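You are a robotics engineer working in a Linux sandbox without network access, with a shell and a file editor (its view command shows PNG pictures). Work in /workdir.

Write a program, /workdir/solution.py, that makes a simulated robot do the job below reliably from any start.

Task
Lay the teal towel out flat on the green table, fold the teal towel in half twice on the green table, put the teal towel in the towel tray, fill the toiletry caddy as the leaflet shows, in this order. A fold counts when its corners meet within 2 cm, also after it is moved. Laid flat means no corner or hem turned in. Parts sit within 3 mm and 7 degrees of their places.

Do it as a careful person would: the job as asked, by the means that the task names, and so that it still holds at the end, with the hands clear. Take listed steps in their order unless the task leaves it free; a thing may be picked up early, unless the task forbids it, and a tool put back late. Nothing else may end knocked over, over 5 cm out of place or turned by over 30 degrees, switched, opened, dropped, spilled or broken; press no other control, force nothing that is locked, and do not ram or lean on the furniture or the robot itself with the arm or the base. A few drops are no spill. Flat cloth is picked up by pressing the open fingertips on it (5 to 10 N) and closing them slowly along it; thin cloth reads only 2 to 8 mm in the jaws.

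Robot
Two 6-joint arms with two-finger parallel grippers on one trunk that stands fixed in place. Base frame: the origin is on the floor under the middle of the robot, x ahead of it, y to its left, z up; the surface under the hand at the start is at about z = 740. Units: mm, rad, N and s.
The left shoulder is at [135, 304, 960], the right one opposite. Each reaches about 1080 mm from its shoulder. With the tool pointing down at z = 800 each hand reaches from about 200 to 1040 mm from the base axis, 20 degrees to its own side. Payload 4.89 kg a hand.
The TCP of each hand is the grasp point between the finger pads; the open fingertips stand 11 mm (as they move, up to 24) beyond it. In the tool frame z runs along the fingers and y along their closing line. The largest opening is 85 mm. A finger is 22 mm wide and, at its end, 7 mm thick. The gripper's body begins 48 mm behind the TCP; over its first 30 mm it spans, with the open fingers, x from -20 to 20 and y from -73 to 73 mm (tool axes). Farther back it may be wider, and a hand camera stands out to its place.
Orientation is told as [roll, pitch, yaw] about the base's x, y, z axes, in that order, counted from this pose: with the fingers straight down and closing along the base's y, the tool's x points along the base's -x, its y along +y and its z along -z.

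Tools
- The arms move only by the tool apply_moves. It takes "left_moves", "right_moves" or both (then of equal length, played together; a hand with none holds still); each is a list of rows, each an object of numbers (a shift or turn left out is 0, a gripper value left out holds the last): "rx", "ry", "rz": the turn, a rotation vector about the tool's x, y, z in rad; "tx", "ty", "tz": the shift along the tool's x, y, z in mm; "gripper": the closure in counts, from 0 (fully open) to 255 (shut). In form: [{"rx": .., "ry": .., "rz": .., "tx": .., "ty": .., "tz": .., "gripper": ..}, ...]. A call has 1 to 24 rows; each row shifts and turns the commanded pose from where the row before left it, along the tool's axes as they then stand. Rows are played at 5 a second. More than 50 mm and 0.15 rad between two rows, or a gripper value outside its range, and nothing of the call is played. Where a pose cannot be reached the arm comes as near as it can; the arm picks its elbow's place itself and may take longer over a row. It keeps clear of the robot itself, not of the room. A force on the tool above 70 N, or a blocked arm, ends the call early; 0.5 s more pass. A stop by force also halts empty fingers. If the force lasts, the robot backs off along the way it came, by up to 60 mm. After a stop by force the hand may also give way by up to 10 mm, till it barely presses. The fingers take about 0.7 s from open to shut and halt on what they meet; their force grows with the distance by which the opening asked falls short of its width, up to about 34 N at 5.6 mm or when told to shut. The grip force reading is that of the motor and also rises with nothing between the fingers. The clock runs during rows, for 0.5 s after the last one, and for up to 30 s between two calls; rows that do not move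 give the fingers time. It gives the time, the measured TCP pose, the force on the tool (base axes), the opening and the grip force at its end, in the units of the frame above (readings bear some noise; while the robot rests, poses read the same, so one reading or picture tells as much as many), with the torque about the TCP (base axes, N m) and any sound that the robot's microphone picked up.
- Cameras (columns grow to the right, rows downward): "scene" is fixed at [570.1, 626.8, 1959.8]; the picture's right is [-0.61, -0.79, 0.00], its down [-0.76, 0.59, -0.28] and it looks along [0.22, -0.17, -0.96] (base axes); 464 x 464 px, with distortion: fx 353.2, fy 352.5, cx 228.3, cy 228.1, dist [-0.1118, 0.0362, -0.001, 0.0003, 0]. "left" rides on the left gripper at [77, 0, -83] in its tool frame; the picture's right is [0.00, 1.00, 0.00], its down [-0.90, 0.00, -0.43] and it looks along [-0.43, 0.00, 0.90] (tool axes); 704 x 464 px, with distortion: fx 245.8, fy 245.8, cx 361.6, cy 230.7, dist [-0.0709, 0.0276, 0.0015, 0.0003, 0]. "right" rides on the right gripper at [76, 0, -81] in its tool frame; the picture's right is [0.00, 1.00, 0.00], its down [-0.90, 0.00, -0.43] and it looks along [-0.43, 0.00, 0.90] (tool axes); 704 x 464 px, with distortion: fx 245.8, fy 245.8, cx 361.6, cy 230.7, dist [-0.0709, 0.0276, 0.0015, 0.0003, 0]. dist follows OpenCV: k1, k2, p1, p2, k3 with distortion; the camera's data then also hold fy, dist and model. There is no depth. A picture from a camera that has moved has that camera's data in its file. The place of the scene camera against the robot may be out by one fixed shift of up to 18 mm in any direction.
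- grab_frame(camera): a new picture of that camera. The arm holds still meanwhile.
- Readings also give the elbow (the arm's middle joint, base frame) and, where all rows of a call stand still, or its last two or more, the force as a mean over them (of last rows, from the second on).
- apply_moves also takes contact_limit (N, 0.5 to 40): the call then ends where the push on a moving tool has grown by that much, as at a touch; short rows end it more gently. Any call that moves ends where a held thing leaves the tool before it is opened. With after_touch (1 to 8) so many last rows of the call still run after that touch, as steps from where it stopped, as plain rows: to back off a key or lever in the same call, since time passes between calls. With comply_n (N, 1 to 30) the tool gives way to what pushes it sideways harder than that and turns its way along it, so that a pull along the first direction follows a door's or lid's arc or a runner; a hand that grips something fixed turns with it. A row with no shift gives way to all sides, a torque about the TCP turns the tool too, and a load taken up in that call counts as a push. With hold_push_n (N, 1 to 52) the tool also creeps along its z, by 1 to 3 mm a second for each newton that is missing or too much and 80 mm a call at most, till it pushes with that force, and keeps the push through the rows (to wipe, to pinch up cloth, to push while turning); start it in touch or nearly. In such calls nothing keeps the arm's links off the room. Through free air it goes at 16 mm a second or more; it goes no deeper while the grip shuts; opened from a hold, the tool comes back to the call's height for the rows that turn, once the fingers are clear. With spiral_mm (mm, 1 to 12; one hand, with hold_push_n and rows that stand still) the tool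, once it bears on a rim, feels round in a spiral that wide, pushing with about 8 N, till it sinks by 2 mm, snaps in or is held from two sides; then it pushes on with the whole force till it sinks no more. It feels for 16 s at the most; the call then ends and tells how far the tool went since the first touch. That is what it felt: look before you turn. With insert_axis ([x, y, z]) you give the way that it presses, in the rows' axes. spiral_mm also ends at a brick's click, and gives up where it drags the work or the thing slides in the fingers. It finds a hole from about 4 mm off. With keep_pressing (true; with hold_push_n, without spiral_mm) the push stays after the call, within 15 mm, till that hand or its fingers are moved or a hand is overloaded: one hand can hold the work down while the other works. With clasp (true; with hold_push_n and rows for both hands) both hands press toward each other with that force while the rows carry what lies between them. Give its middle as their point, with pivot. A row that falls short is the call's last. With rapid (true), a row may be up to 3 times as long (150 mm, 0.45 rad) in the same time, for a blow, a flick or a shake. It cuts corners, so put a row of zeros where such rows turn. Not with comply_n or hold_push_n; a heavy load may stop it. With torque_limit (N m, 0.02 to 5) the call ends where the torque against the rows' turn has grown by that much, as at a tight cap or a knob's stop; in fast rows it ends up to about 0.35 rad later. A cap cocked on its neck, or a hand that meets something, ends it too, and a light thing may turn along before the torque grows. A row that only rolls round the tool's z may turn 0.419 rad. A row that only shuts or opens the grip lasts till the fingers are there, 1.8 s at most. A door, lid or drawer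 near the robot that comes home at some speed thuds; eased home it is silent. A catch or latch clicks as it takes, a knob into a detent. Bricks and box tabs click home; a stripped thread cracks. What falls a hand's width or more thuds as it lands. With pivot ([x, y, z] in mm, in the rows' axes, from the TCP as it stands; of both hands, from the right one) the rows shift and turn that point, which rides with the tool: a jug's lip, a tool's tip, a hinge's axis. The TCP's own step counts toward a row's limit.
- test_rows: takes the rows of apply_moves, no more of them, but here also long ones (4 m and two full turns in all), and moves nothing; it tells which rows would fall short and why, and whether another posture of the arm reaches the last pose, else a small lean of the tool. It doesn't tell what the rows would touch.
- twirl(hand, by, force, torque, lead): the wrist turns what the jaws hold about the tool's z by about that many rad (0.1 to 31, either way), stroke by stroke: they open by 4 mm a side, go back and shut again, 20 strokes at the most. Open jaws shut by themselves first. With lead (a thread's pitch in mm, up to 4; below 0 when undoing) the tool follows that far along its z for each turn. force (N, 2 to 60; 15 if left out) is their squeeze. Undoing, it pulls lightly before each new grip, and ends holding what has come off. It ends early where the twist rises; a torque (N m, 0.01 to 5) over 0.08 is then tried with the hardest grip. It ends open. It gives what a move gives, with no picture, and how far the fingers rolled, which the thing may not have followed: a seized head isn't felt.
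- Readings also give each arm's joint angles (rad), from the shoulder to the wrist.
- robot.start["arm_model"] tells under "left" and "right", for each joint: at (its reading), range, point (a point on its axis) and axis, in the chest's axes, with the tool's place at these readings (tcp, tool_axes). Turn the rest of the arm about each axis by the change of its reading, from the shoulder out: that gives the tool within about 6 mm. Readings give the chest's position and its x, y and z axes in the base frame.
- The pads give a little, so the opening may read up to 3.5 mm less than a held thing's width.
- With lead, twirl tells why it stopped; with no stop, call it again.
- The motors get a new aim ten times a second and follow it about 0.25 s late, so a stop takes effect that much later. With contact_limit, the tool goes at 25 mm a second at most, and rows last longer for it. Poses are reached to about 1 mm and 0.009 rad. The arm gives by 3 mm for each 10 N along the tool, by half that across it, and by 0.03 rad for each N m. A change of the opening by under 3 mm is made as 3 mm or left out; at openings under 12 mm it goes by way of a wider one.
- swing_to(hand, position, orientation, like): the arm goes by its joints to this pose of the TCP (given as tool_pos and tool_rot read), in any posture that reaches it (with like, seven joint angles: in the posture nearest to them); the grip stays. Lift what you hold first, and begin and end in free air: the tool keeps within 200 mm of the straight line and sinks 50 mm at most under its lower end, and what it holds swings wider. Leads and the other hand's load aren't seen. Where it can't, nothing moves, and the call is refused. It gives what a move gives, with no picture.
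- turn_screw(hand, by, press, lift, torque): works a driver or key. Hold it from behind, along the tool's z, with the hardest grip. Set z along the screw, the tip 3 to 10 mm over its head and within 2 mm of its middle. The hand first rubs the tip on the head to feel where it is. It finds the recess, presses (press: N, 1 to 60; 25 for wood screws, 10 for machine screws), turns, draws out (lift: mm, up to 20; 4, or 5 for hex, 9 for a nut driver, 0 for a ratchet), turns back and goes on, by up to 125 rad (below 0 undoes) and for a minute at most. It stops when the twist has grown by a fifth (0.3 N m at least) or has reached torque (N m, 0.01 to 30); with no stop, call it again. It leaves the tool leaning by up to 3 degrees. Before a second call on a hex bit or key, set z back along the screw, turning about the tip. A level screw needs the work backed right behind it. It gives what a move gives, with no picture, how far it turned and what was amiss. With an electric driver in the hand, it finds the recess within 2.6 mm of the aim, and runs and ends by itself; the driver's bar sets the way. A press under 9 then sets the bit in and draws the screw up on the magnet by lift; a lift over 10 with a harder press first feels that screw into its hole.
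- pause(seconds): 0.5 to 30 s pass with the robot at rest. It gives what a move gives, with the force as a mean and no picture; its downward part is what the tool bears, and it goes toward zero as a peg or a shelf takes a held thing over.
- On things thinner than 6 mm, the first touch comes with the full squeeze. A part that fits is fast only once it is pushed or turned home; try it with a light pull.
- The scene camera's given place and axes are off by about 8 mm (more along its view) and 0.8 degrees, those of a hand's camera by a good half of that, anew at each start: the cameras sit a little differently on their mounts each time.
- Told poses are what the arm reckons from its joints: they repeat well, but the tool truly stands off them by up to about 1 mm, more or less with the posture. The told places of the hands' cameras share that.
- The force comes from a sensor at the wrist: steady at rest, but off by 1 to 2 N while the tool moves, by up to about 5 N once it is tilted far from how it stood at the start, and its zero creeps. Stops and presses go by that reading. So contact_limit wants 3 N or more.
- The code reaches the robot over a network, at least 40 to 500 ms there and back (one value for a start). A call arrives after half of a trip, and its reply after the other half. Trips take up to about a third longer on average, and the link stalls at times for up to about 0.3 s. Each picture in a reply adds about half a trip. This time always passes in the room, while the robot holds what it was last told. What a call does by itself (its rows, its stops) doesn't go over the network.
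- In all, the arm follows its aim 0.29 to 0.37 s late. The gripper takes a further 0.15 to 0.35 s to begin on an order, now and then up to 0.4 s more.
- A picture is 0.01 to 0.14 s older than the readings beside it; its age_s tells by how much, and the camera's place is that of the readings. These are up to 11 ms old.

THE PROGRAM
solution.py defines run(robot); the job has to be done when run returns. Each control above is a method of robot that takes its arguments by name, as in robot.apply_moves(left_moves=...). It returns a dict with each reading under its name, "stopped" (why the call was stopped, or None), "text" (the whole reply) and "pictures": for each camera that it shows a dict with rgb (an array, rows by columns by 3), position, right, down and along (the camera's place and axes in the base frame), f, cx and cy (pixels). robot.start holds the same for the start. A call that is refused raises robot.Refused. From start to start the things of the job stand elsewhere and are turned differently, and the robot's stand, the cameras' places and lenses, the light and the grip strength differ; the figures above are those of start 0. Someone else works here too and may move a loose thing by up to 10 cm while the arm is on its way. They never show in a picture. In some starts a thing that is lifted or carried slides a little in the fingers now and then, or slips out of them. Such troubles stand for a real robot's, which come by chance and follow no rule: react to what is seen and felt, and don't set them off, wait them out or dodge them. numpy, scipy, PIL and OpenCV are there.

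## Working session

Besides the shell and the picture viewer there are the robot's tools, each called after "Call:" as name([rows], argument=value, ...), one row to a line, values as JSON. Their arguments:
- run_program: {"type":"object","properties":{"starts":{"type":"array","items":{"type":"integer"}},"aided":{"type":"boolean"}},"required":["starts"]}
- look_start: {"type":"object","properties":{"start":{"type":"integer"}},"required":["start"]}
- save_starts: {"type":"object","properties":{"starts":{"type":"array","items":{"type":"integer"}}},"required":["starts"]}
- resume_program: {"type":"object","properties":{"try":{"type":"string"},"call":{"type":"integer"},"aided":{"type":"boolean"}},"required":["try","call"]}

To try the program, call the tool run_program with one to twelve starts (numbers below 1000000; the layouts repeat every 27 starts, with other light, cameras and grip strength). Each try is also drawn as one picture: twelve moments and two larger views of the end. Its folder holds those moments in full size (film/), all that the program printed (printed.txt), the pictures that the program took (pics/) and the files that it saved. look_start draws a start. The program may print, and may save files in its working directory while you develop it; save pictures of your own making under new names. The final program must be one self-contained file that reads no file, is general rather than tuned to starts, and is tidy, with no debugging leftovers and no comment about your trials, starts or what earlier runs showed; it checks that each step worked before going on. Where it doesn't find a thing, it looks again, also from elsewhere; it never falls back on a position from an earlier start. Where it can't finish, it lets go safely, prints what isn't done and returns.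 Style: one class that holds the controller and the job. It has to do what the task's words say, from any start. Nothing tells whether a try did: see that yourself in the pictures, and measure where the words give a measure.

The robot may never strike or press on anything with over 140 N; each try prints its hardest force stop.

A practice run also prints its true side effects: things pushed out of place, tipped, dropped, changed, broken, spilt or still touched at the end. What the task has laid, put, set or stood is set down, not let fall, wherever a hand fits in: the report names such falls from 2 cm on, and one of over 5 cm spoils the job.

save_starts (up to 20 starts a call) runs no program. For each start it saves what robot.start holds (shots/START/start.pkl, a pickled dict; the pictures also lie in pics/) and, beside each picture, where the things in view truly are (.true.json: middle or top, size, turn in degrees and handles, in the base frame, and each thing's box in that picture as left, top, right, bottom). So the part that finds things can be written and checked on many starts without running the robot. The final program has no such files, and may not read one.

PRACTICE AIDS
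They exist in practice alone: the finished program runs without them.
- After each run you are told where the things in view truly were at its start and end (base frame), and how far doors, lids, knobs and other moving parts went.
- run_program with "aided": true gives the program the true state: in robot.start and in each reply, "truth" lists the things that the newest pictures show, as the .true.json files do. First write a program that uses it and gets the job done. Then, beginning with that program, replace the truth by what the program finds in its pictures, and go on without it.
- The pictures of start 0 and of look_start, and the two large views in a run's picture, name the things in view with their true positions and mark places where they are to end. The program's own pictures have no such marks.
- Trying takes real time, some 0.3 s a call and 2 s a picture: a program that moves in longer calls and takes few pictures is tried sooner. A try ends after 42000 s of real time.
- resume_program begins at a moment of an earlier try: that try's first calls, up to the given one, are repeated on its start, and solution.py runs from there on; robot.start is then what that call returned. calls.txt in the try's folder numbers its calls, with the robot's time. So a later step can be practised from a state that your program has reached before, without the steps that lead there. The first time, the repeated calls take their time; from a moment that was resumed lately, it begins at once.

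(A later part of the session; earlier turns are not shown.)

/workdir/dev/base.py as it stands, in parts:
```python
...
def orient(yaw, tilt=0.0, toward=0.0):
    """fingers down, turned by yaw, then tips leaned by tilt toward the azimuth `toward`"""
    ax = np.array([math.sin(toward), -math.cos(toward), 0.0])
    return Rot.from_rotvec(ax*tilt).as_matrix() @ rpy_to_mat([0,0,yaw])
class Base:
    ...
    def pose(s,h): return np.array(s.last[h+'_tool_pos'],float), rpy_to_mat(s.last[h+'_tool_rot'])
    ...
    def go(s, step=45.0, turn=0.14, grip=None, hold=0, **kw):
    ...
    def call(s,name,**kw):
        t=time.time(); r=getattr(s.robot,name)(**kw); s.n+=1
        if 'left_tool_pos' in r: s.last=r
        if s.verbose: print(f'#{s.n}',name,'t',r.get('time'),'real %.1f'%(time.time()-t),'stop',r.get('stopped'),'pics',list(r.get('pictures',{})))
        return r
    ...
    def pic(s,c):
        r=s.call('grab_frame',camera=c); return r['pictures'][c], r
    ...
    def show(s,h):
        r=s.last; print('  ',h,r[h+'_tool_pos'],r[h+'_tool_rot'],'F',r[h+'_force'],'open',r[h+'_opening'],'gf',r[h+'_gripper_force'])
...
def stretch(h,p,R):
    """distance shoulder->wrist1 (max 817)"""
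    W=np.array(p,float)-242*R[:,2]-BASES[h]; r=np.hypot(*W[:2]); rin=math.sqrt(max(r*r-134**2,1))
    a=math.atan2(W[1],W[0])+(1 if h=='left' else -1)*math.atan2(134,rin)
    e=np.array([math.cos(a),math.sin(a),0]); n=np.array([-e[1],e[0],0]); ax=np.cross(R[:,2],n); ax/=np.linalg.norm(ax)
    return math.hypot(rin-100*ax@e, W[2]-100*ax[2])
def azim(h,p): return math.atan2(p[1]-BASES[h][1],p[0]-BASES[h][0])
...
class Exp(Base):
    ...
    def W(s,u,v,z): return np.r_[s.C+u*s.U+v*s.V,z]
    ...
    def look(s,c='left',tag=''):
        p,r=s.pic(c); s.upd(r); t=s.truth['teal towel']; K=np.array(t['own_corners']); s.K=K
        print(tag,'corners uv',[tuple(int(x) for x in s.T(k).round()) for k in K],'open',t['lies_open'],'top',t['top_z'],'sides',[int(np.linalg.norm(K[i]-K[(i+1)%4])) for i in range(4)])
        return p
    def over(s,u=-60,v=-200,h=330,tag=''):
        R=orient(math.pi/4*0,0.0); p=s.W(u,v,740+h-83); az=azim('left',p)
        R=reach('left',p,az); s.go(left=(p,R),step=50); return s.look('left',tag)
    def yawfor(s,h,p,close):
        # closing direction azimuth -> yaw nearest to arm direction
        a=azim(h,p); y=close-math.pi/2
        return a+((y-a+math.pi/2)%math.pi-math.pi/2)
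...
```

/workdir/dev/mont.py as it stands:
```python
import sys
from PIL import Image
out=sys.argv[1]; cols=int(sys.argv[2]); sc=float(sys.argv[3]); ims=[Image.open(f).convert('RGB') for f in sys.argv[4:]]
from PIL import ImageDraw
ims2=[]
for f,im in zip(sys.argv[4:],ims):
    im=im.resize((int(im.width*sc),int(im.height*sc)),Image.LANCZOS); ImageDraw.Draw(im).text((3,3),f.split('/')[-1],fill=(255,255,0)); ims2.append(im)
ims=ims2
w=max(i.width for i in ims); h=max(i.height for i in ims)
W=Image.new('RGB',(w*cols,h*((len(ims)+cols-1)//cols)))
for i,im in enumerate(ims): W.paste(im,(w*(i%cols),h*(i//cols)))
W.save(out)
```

Call:
run_program(starts=[0], aided=true)

```text
start 0: the program ran to its end; ended at 45 s after 25 calls; force stops 0; side effects: none; picture: runs/004_start0/film.png
truly, at the start (base frame, mm): teal towel middle [816.0, 455.0, 764.0], its own corners [[929.0, 456.0, 743.0], [792.0, 402.0, 742.0], [774.0, 332.0, 749.0], [836.0, 606.0, 746.0]], 26% lying open; green table top [958.0, 315.0, 740.0], turned -135.0 degrees; towel tray inside top [1087.0, 709.0, 746.0], turned -140.0 degrees; toiletry caddy middle [656.0, 150.0, 759.0], turned -135.0 degrees; shampoo bottle middle [634.0, 284.0, 787.0], turned -135.0 degrees; conditioner bottle middle [497.0, 162.0, 787.0], turned -158.0 degrees; shower gel bottle middle [578.0, 228.0, 787.0], turned -135.0 degrees; body lotion bottle middle [460.0, 209.0, 787.0], turned -175.0 degrees; soap dish middle [585.0, 333.0, 759.0], turned -135.0 degrees; lavender soap middle [535.0, 383.0, 758.0], turned -135.0 degrees; cotton bud pot middle [533.0, 260.0, 774.0], turned -112.0 degrees; pot lid middle [456.0, 320.0, 757.0], turned -138.0 degrees; lip balm tin middle [400.0, 268.0,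 760.0], turned -82.0 degrees; toiletries board middle [580.0, 226.0, 744.0], turned -135.0 degrees
truly, at the end (base frame, mm): teal towel middle [762.0, 394.0, 754.0], its own corners [[856.0, 413.0, 767.0], [852.0, 292.0, 743.0], [898.0, 401.0, 750.0], [614.0, 570.0, 743.0]], 41% lying open; green table top [958.0, 315.0, 740.0], turned -135.0 degrees; towel tray inside top [1087.0, 709.0, 746.0], turned -140.0 degrees; toiletry caddy middle [656.0, 150.0, 759.0], turned -135.0 degrees; shampoo bottle middle [634.0, 284.0, 787.0], turned -135.0 degrees; conditioner bottle middle [497.0, 162.0, 787.0], turned -158.0 degrees; shower gel bottle middle [578.0, 228.0, 787.0], turned -135.0 degrees; body lotion bottle middle [460.0, 209.0, 787.0], turned -175.0 degrees; soap dish middle [585.0, 333.0, 759.0], turned -135.0 degrees; lavender soap middle [535.0, 383.0, 758.0], turned -135.0 degrees; cotton bud pot middle [533.0, 260.0, 774.0], turned -112.0 degrees; pot lid middle [456.0, 320.0, 757.0], turned -138.0 degrees; lip balm tin middle [400.0, 268.0, 760.0], turned -82.0 degrees; toiletries board middle [580.0, 226.0, 744.0], turned -135.0 degrees
#1 grab_frame t None real 0.6 stop None pics ['scene']
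 corners uv [(79, -120, 743), (-56, -179, 742), (-118, -142, 749), (120, -292, 746)] open 0.26 top 808.0 sides [147, 72, 280, 176]
   off left [0.1 0.7 9. ]
   left [834.1, 591.8, 767.0] [0.002, -0.002, -0.131] F [-0.4, 0.1, 1.7] open 34.7 gf 0.1
   left [834.7, 591.1, 767.2] [0.002, -0.005, -0.132] F [0.2, -1.7, 7.4] open 3.9 gf 33.3
 corners uv [(79, -120, 743), (-56, -179, 742), (-117, -141, 750), (110, -282, 746)] open 0.27 top 807.0 sides [147, 72, 267, 164]
   off left [ 1.1  0.3 -4.2]
[[-0.99  0.13  0.  ]
 [ 0.13  0.99  0.  ]
 [ 0.    0.   -1.  ]]
   off left [ 1.8 -0.  -3.9]
hang corners uv [(-62, -266, 1006), (-66, -258, 773), (5, -370, 887), (-57, -298, 1265)] open 0.13 top 1276.0 sides [233, 174, 389, 261]
call 10
 corners uv [(-88, -258, 1009), (-96, -269, 772), (-2, -319, 883), (-57, -298, 1265)] open 0.13 top 1276.0 sides [237, 153, 386, 261]
   off left [ 2.3  0.1 -3.1]
turn corners uv [(-155, -298, 1010), (-148, -284, 774), (-47, -359, 889), (-126, -328, 1266)] open 0.12 top 1277.0 sides [236, 170, 386, 259]
   off left [ 1.9  0.4 -3.5]
turn corners uv [(-121, -275, 1010), (-122, -273, 774), (-98, -391, 886), (-128, -330, 1266)] open 0.13 top 1277.0 sides [236, 164, 385, 261]
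   off left [ 2.   0.4 -3.4]
turn corners uv [(-84, -313, 1009), (-84, -305, 773), (-168, -395, 887), (-129, -330, 1266)] open 0.13 top 1277.0 sides [236, 167, 386, 261]
call 18
   off left [-0.2 -0.4 -2.2]
   off left [-0.5 -0.5 -3.7]
   off left [ 0.8 -0.6 -3.7]
laid corners uv [(-3, -141, 767), (-91, -59, 743), (18, -103, 750), (-63, -424, 743)] open 0.41 top 779.0 sides [123, 118, 330, 289]
call 25
```

```bash
cd /workdir; P=runs/004_start0/pics; ls $P | grep png; python3 dev/mont.py pics/a.png 2 1 $(ls $P/*.png | grep -v 000_ | grep -v scene)
```

```text
000_left.png
000_right.png
000_scene.png
001_scene.png
002_scene.png
008_left.png
012_scene.png
014_right.png
017_right.png
019_right.png
022_right.png
031_left.png
```

View /workdir/pics/a.png

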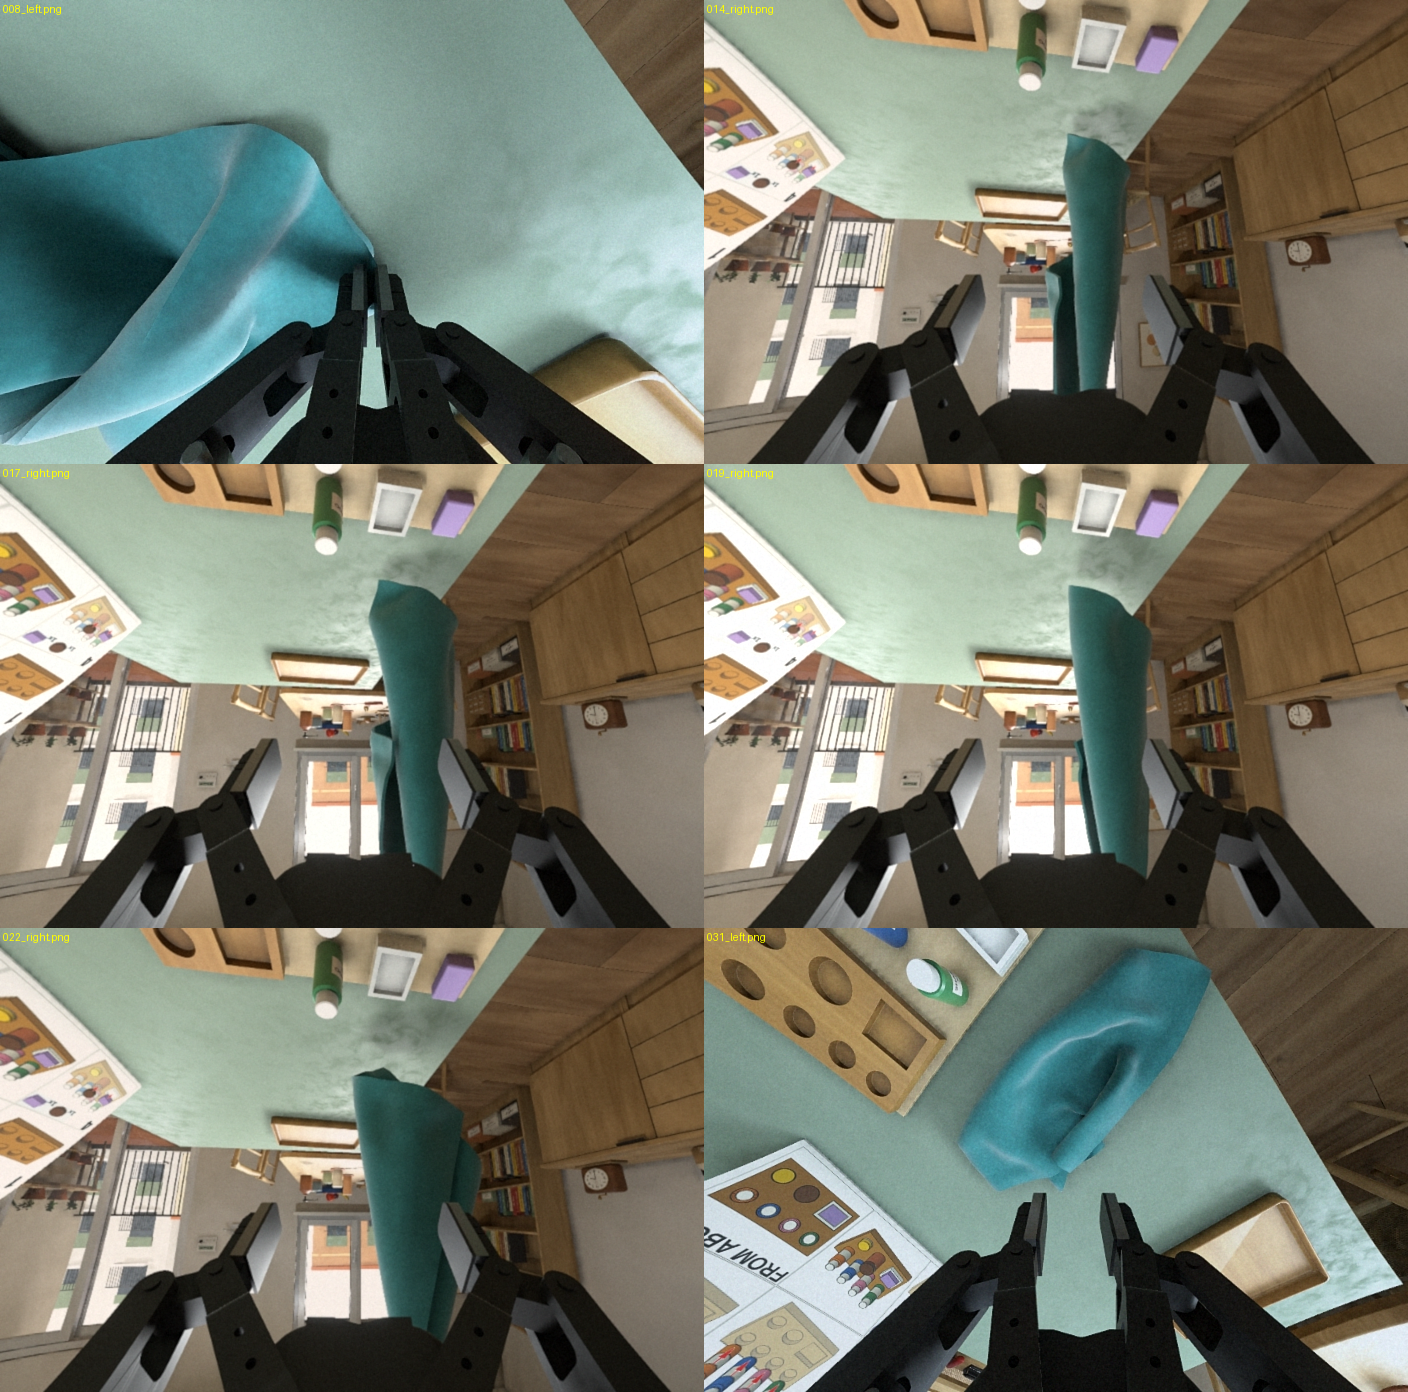

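```bash
cd /workdir; cat > dev/vis.py <<'EOF'
import numpy as np, cv2, json, pickle
from PIL import Image
def loadpic(png):
    d=json.load(open(png[:-4]+'.json')); d={k:(np.array(v,float) if isinstance(v,list) else v) for k,v in d.items()}
    d['rgb']=np.array(Image.open(png).convert('RGB')); return d
def project(pic,P):
    d=np.asarray(P,float)-pic['position']; z=d@pic['along']; x=d@pic['right']/z; y=d@pic['down']/z
    k1,k2,p1,p2,k3=pic['dist']; r2=x*x+y*y; g=1+k1*r2+k2*r2*r2+k3*r2**3
    xd=x*g+2*p1*x*y+p2*(r2+2*x*x); yd=y*g+p1*(r2+2*y*y)+2*p2*x*y
    out=np.stack([pic['cx']+pic['f']*xd,pic['cy']+pic['fy']*yd],-1); out[(z<=1)|(r2>4)]=-1e4; return out
def ortho(pic,C,u0,u1,v0,v1,res,z=740):
    u,v=np.meshgrid(np.arange(u0,u1,res),np.arange(v1,v0,-res)); s=2**-.5
    P=np.stack([C[0]+(u+v)*s,C[1]+(u-v)*s,np.full(u.shape,z)],-1)[:, ::-1]
    q=project(pic,P).astype(np.float32); return cv2.remap(pic['rgb'],q[...,0],q[...,1],cv2.INTER_CUBIC)
def truth(i):
    T={}
    for c in ['scene','left','right']:
        for t in json.load(open(f'/workdir/shots/{i}/pics/000_{c}.true.json'))['things']: T[t['name']]=t
    return T
EOF
cat > dev/map.py <<'EOF'
from vis import *
out=[]
for i in [0,1,2,3,4,5,7,9,10,11,12,13]:
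    T=truth(i); C=np.array(T['green table']['top'][:2]); pic=loadpic(f'/workdir/shots/{i}/pics/000_scene.png')
    res=2.6; im=ortho(pic,C,-660,660,-440,440,res).copy(); s=2**-.5
    def px(u,v): return (int((660-u)/res),int((440-v)/res))
    for B,col in (((60,420),(255,0,0)),((60,-420),(0,0,255))):
        d=np.array(B)-C; u,v=(d[0]+d[1])*s,(d[0]-d[1])*s
        for r in (925,1040): cv2.circle(im,px(u,v),int(r/res),col,1)
    cv2.rectangle(im,px(-210,-405),px(90,15),(255,255,0),1)
    cv2.putText(im,str(i),(5,20),0,0.7,(255,255,255),2)
    out.append(im)
Image.fromarray(np.vstack([np.hstack(out[k:k+3]) for k in range(0,12,3)])).save('/workdir/pics/a.png')
EOF
cd dev; python3 map.py
```

```text
(no output)
```

View /workdir/pics/a.png

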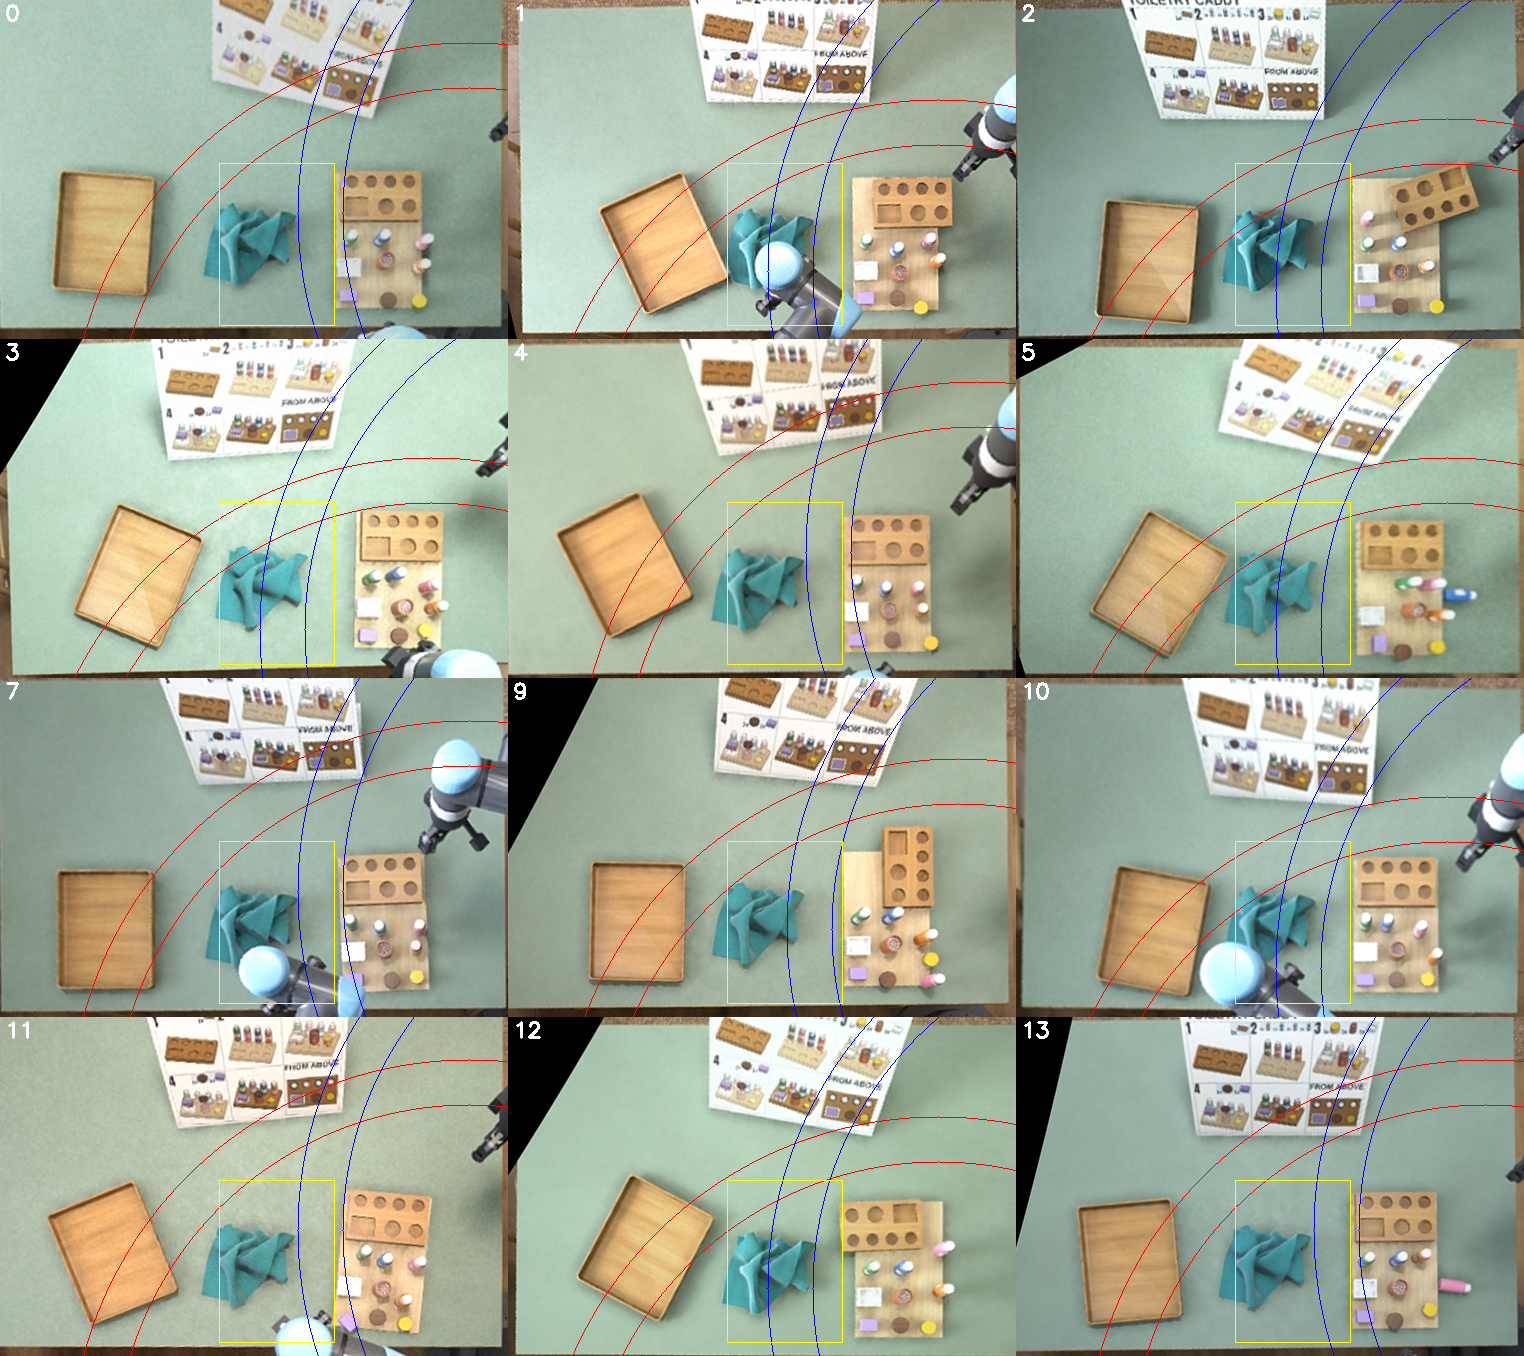

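```bash
cd /workdir/dev; python3 -c "
from vis import *
s=2**-.5
for i in range(14):
    T=truth(i); C=np.array(T['green table']['top'][:2]); row=[]
    for n,t in T.items():
        if 'tilt' in t:
            d=np.array(t['centre'][:2])-C; u,v=(d[0]+d[1])*s,(d[0]-d[1])*s
            row.append('%s(%d,%d,%d)%s'%(n[:4] if 'toil' not in n else n.split()[1][:3],u,v,t['yaw']+135, '' if t['tilt']<1 and t['foot_top_z'][0] in (749,740) else ' **tilt %s %s'%(t['tilt'],t['foot_top_z'])))
    print(i,' '.join(row))
print(truth(5)['shower gel bottle'],truth(13)['conditioner bottle'],truth(13)['pot lid'])
"; cd ..; python3 dev/mont.py pics/a.png 2 1 shots/5/pics/000_{left,right}.png shots/13/pics/000_{left,right}.png
```

```text
0 cad(-330,-96,0) sham(-251,-207,0) cond(-434,-217,-23) show(-330,-207,0) body(-427,-277,-40) soap(-251,-276,0) lave(-251,-347,0) cott(-339,-261,23) pot (-351,-358,-3) lip (-427,-361,53) boa(-330,-204,0)
1 cad(-371,-104,1) sham(-250,-206,0) cond(-408,-206,0) show(-328,-227,257) body(-432,-256,193) soap(-251,-276,0) lave(-250,-346,0) cott(-333,-287,293) pot (-329,-346,0) lip (-390,-373,277) boa(-329,-205,0)
2 cad(-423,-86,198) sham(-251,-207,0) cond(-253,-142,113) show(-330,-207,0) body(-396,-265,315) soap(-251,-277,0) lave(-251,-347,0) cott(-330,-276,0) pot (-333,-362,-26) lip (-426,-364,225) boa(-330,-204,0)
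3 cad(-352,-101,-2) sham(-268,-207,-2) cond(-410,-230,92) show(-327,-201,39) body(-423,-284,-2) soap(-265,-277,-2) lave(-263,-347,-2) cott(-344,-280,-2) pot (-341,-351,-2) lip (-403,-338,88) boa(-347,-209,-2)
4 cad(-330,-96,0) sham(-251,-207,0) cond(-400,-223,141) show(-322,-223,287) body(-409,-276,0) soap(-251,-276,0) lave(-251,-347,0) cott(-330,-276,0) pot (-339,-346,46) lip (-436,-357,217) boa(-330,-204,0)
5 cad(-330,-96,0) sham(-330,-194,14) cond(-389,-200,90) show(-479,-224,270) **tilt 90 [737.0, 772.0] body(-409,-276,0) soap(-251,-277,0) lave(-271,-347,90) cott(-351,-263,111) pot (-332,-369,87) lip (-415,-355,54) boa(-330,-204,0)
6 cad(-330,-96,0) sham(-250,-223,98) cond(-379,-191,290) show(-330,-207,0) body(-420,-275,129) soap(-251,-277,0) lave(-251,-347,0) cott(-330,-276,0) pot (-330,-347,0) lip (-433,-340,107) boa(-330,-204,0)
7 cad(-334,-99,2) sham(-258,-212,2) cond(-429,-226,59) show(-330,-228,-18) body(-418,-277,2) soap(-260,-282,2) lave(-263,-352,2) cott(-340,-279,2) pot (-357,-354,82) lip (-420,-347,2) boa(-337,-207,2)
8 cad(-330,-96,0) sham(-251,-207,0) cond(-403,-226,198) show(-330,-207,0) body(-409,-276,0) soap(-251,-276,0) lave(-251,-347,0) cott(-330,-276,0) pot (-330,-347,0) lip (-414,-369,262) boa(-330,-204,0)
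9 cad(-378,-78,270) sham(-250,-206,0) cond(-427,-368,65) show(-329,-206,0) body(-410,-260,100) soap(-251,-276,0) lave(-250,-346,0) cott(-330,-276,0) pot (-325,-362,291) lip (-433,-313,168) boa(-330,-204,0)
10 cad(-327,-95,1) sham(-249,-207,1) cond(-386,-222,281) show(-304,-208,29) body(-424,-290,122) soap(-250,-277,1) lave(-251,-346,1) cott(-329,-275,1) pot (-330,-345,1) lip (-409,-344,1) boa(-328,-204,1)
11 cad(-350,-100,-5) sham(-289,-191,244) cond(-418,-217,-5) show(-340,-210,-5) body(-385,-309,238) soap(-255,-272,-5) lave(-253,-361,134) cott(-333,-280,-5) pot (-327,-350,-5) lip (-393,-365,122) boa(-340,-207,-5)
12 cad(-280,-97,182) sham(-250,-206,0) cond(-427,-159,35) show(-329,-206,0) body(-426,-260,165) soap(-251,-276,0) lave(-250,-346,0) cott(-330,-276,0) pot (-329,-346,0) lip (-398,-351,202) boa(-330,-204,0)
13 cad(-330,-96,0) sham(-251,-207,0) cond(-480,-272,81) **tilt 90 [738.0, 772.0] show(-330,-207,0) body(-387,-199,235) soap(-251,-276,0) lave(-251,-347,0) cott(-330,-276,0) pot (-325,-358,60) lip (-413,-331,306) boa(-330,-204,0)
{'name': 'shower gel bottle', 'centre': [531.0, -77.0, 755.0], 'size': [30.0, 30.0, 77.0], 'yaw': 135.0, 'tilt': 90, 'foot_top_z': [737.0, 772.0], 'box': [440, 103, 493, 162]} {'name': 'conditioner bottle', 'centre': [426.0, 168.0, 755.0], 'size': [30.0, 30.0, 77.0], 'yaw': -54.0, 'tilt': 90, 'foot_top_z': [738.0, 772.0], 'box': [454, 35, 495, 99]} {'name': 'pot lid', 'centre': [474.0, 338.0, 757.0], 'size': [42.0, 42.0, 17.0], 'yaw': -75.0, 'tilt': 0, 'foot_top_z': [749.0, 766.0], 'box': [563, 92, 598, 124]}
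```

View /workdir/pics/a.png

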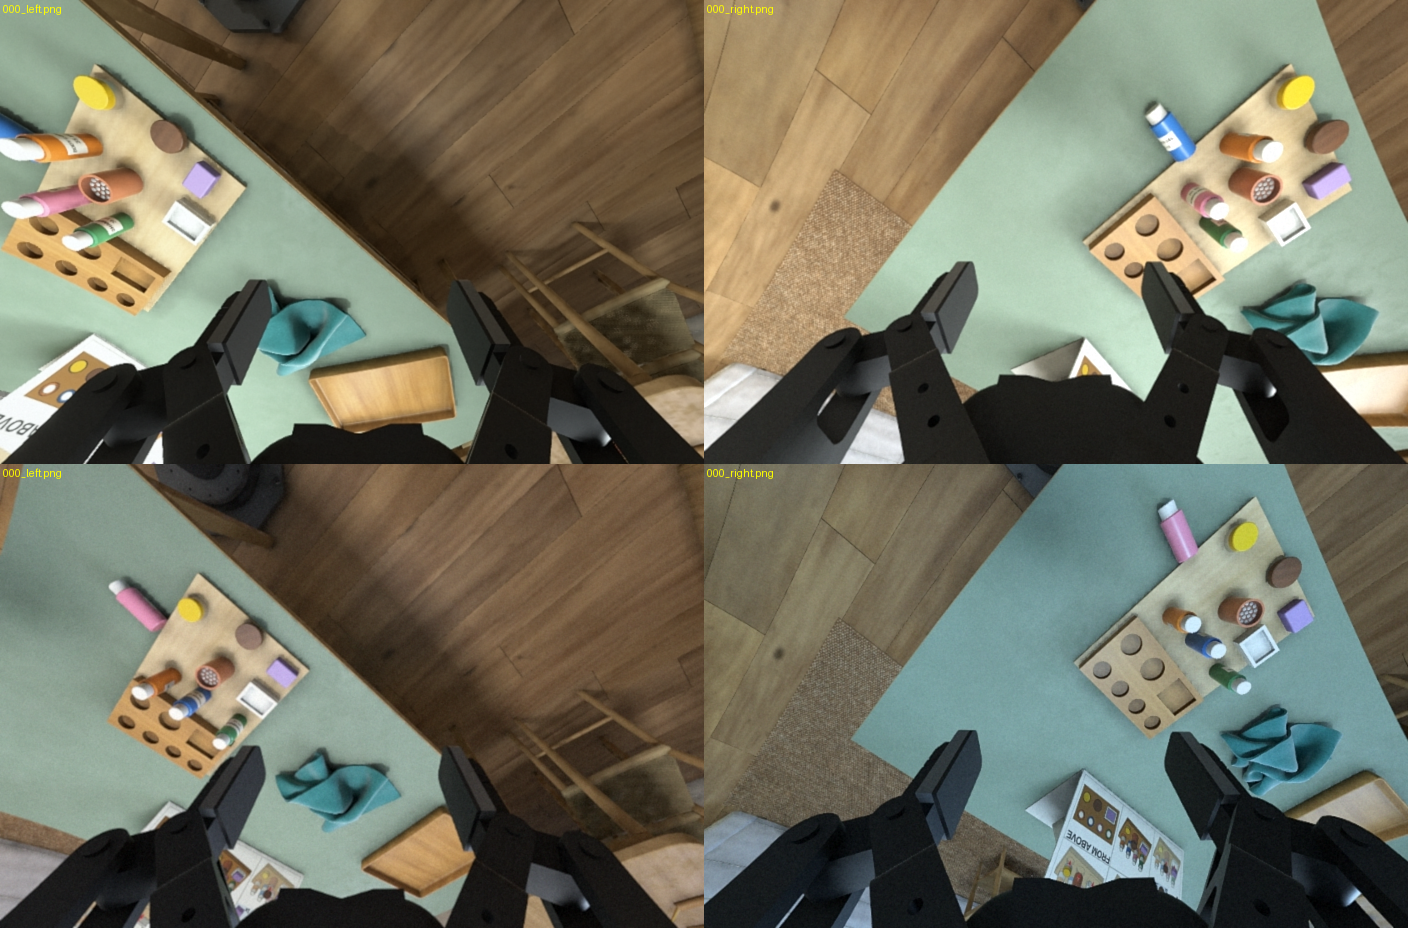

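```bash
cd /workdir; cat >> dev/base.py <<'EOF'
    def tipto(s,h,u,v,z,yaw,lim=808,tmin=0):
        """pose that puts the closed fingertips at table point"""
        tip=s.W(u,v,z)
        for t in np.arange(tmin,1.0,0.02):
            R=orient(yaw,t,azim(h,tip)); p=tip-23*R[:,2]
            if stretch(h,p,R)<lim: break
        return p,R
    def pinch2(s,pts,opening=35,n=6,force=7):
        """pts: hand -> (u,v,yaw)"""
        g=int(round((85-opening)/85*255))
        def at(z): return {h:(s.tipto(h,u,v,741,y)[0]+[0,0,z+11*abs(s.tipto(h,u,v,741,y)[1][2,0])],s.tipto(h,u,v,741,y)[1]) for h,(u,v,y) in pts.items()}
        s.go(**at(100),grip=g,step=50)
        s.go(**at(14),step=25)
        for h in pts:
            s.go(**{h:at(-6)[h]},step=4,contact_limit=4)
        s.call('apply_moves',**{h+'_moves':[{'gripper':int(x)} for x in np.linspace(g,255,n)] for h in pts},hold_push_n=force)
        for h in pts: s.cmd[h]=s.pose(h); s.show(h)
    def release2(s,hs,opening=30,up=60):
        s.call('apply_moves',**{h+'_moves':[{'gripper':int((85-opening)/85*255)}] for h in hs})
        s.go(**{h:(s.cmd[h][0]+[0,0,up],None) for h in hs},step=25)
    def uv(s,i): return s.T(s.K[i])[:2]
    def az(s,h,u,v): return azim(h,s.W(u,v,0))
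EOF
cat > dev/e3.py <<'EOF'
def run(robot):
    b=Exp(robot); b.verbose=False
    b.look('scene')
    u,v=b.uv(0); y=b.az('left',u,v)
    b.pinch2({'left':(u-10,v-10,y)})
    b.go(left=[b.tipto('left',u,v,860,y),b.tipto('left',-120,-150,860,y),b.tipto('left',-165,-150,746,y)],step=30)
    b.release2(['left'])
    b.over(tag='ferried'); print('call',b.n)
    u0,v0=b.uv(0); u3,v3=b.uv(3)
    yr=b.az('right',u0,v0)+math.pi-0.15; yl=b.yawfor('left',b.K[3],-math.pi/4)
    b.go(left=b.tipto('left',u3,v3,900,yl))
    b.go(right=b.tipto('right',-500,-100,1000,yr/2))
    b.go(right=b.tipto('right',-300,-150,950,yr))
    b.pinch2({'right':(u0+12,v0,yr),'left':(u3-12,v3+5,yl)})
    b.look('right','pinched'); print('call',b.n)
    ur,ul=-150,118
    def both(v,z,t=0): return dict(left=b.tipto('left',ul,v,z,yl),right=b.tipto('right',ur,v,z,yr))
    b.go(left=b.tipto('left',u3,v3,900,yl),right=b.tipto('right',u0+10,v0,900,yr),step=35)
    b.go(**both(-300,1100),step=35)
    b.go(**both(-390,1190),step=25,hold=4); b.show('left'); b.show('right')
    b.look('scene','hang'); b.look('right'); print('call',b.n)
    path=[both(-395,1160),both(-360,1110),both(-5,775),both(0,750)]
    b.go(**{h:[p[h] for p in path] for h in ('left','right')},step=25)
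    b.look('scene','down')
    b.release2(['left','right'],up=100)
    b.go(right=b.tipto('right',-500,-100,1000,yr),left=b.tipto('left',0,-150,950,yl))
    b.over(u=0,v=-170,h=380,tag='laid'); print('call',b.n)
EOF
cat dev/base.py dev/e3.py > solution.py
cat > dev/last.sh <<'EOF'
#!/bin/bash
# montage of the hand pictures of the newest run
R=${1:-$(ls -d /workdir/runs/* | tail -1)}; cols=${2:-2}; sc=${3:-0.8}
python3 /workdir/dev/mont.py /workdir/pics/a.png $cols $sc $(ls $R/pics/*.png | grep -v 000_ | grep -v "00[12]_scene")
EOF
chmod +x dev/last.sh
```

```text
(no output)
```

Call:
run_program(starts=[0], aided=true)

```text
start 0: the program ran to its end; ended at 67 s after 33 calls; force stops 0; side effects: none; picture: runs/005_start0/film.png
truly, at the start (base frame, mm): teal towel middle [816.0, 455.0, 764.0], its own corners [[929.0, 456.0, 743.0], [792.0, 402.0, 742.0], [774.0, 332.0, 749.0], [836.0, 606.0, 746.0]], 26% lying open; green table top [958.0, 315.0, 740.0], turned -135.0 degrees; towel tray inside top [1087.0, 709.0, 746.0], turned -140.0 degrees; toiletry caddy middle [656.0, 150.0, 759.0], turned -135.0 degrees; shampoo bottle middle [634.0, 284.0, 787.0], turned -135.0 degrees; conditioner bottle middle [497.0, 162.0, 787.0], turned -158.0 degrees; shower gel bottle middle [578.0, 228.0, 787.0], turned -135.0 degrees; body lotion bottle middle [460.0, 209.0, 787.0], turned -175.0 degrees; soap dish middle [585.0, 333.0, 759.0], turned -135.0 degrees; lavender soap middle [535.0, 383.0, 758.0], turned -135.0 degrees; cotton bud pot middle [533.0, 260.0, 774.0], turned -112.0 degrees; pot lid middle [456.0, 320.0, 757.0], turned -138.0 degrees; lip balm tin middle [400.0, 268.0, 760.0], turned -82.0 degrees; toiletries board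 middle [580.0, 226.0, 744.0], turned -135.0 degrees
truly, at the end (base frame, mm): teal towel middle [841.0, 580.0, 754.0], its own corners [[817.0, 636.0, 771.0], [850.0, 443.0, 749.0], [663.0, 660.0, 757.0], [994.0, 453.0, 750.0]], 36% lying open; green table top [958.0, 315.0, 740.0], turned -135.0 degrees; towel tray inside top [1087.0, 709.0, 746.0], turned -140.0 degrees; toiletry caddy middle [656.0, 150.0, 759.0], turned -135.0 degrees; shampoo bottle middle [634.0, 284.0, 787.0], turned -135.0 degrees; conditioner bottle middle [497.0, 162.0, 787.0], turned -158.0 degrees; shower gel bottle middle [578.0, 228.0, 787.0], turned -135.0 degrees; body lotion bottle middle [460.0, 209.0, 787.0], turned -175.0 degrees; soap dish middle [585.0, 333.0, 759.0], turned -135.0 degrees; lavender soap middle [535.0, 383.0, 758.0], turned -135.0 degrees; cotton bud pot middle [533.0, 260.0, 774.0], turned -112.0 degrees; pot lid middle [456.0, 320.0, 757.0], turned -138.0 degrees; lip balm tin middle [400.0, 268.0, 760.0], turned -82.0 degrees; toiletries board middle [580.0, 226.0, 744.0], turned -135.0 degrees
#1 grab_frame t None real 0.7 stop None pics ['scene']
 corners uv [(79, -120, 743), (-56, -179, 742), (-118, -142, 749), (120, -292, 746)] open 0.26 top 808.0 sides [147, 72, 280, 176]
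   off left [ 0.7  0.3 11.5]
   left [915.9, 456.5, 769.7] [0.005, -0.002, 0.046] F [-1.1, -0.5, 5.9] open 7.6 gf 8.7
   off left [1.  2.  3.7]
   off left [-1.   1.1 -3.1]
   off left [-0.9  2.1 -3.1]
ferried corners uv [(-200, -141, 750), (-60, -177, 742), (-138, -158, 743), (-30, -114, 767)] open 0.19 top 810.0 sides [144, 80, 118, 172]
call 11
   off left [-0.4  1.  -3.1]
   off right [-4.2 -5.6  0.5]
   off left [ 0.2  1.7 -4.6]
   off right [  1.  -11.6   1.8]
   off left [ 0.   0.2 -2.7]
   off right [  1.4 -11.6   2.9]
   off right [  1.7 -11.5  23.2]
   off left [-0.1  0.2 16.9]
   right [724.4, 268.6, 780.3] [-0.033, 0.225, -2.573] F [-1.9, -1.2, 5.4] open 0.0 gf 27.3
   left [851.2, 363.9, 774.9] [0.005, -0.014, 0.782] F [-1.7, 3.0, 6.6] open 2.1 gf 33.8
pinched corners uv [(-204, -123, 744), (-57, -164, 742), (-140, -154, 743), (-31, -110, 756)] open 0.2 top 809.0 sides [152, 84, 118, 173]
call 20
   off left [ -2.8  -6.6 -95.4]
   off right [  3.8  -2.2 -91.6]
   off left [ -2.2  -7.1 -93. ]
   off right [  21.7    9.3 -100. ]
   off left [ -2.9  -6.3 -93.1]
   off right [ 29.2  18.1 -99.9]
   left [762.8, 667.9, 1119.9] [0.0, 0.002, 0.782] F [0.2, -0.4, -0.9] open 2.1 gf 33.5
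   right [595.9, 486.2, 1102.9] [-0.48, 0.827, -2.773] F [-0.7, 0.6, 0.7] open 0.0 gf 27.5
hang corners uv [(110, -506, 840), (21, -198, 750), (29, -491, 726), (122, -387, 1101)] open 0.27 top 1101.0 sides [332, 294, 400, 286]
 corners uv [(118, -496, 836), (21, -198, 750), (30, -491, 725), (121, -388, 1101)] open 0.27 top 1101.0 sides [324, 294, 400, 285]
call 25
   off left [-53.9  45.   -5.3]
   off right [-67.8  58.4  -4.4]
down corners uv [(127, -326, 773), (14, -168, 749), (35, -453, 757), (120, -72, 751)] open 0.36 top 782.0 sides [195, 285, 390, 254]
   off left [-49.   43.3 -25. ]
   off right [-65.9  50.3 -19.2]
   off left [-44.6  43.6 -16.8]
   off right [-78.1  66.  -27.9]
   off left [-40.8  44.2 -16.1]
laid corners uv [(127, -327, 771), (14, -167, 749), (35, -453, 757), (123, -72, 750)] open 0.36 top 780.0 sides [197, 286, 390, 255]
call 33
```

```bash
cd /workdir; dev/last.sh "" 3 0.7; sed -n 18,24p runs/005_start0/calls.txt
```

```text
18 39.6 s apply_moves
19 42.4 s apply_moves
20 42.6 s grab_frame
21 43.8 s apply_moves
22 47.2 s apply_moves
23 50.8 s apply_moves
24 50.9 s grab_frame
```

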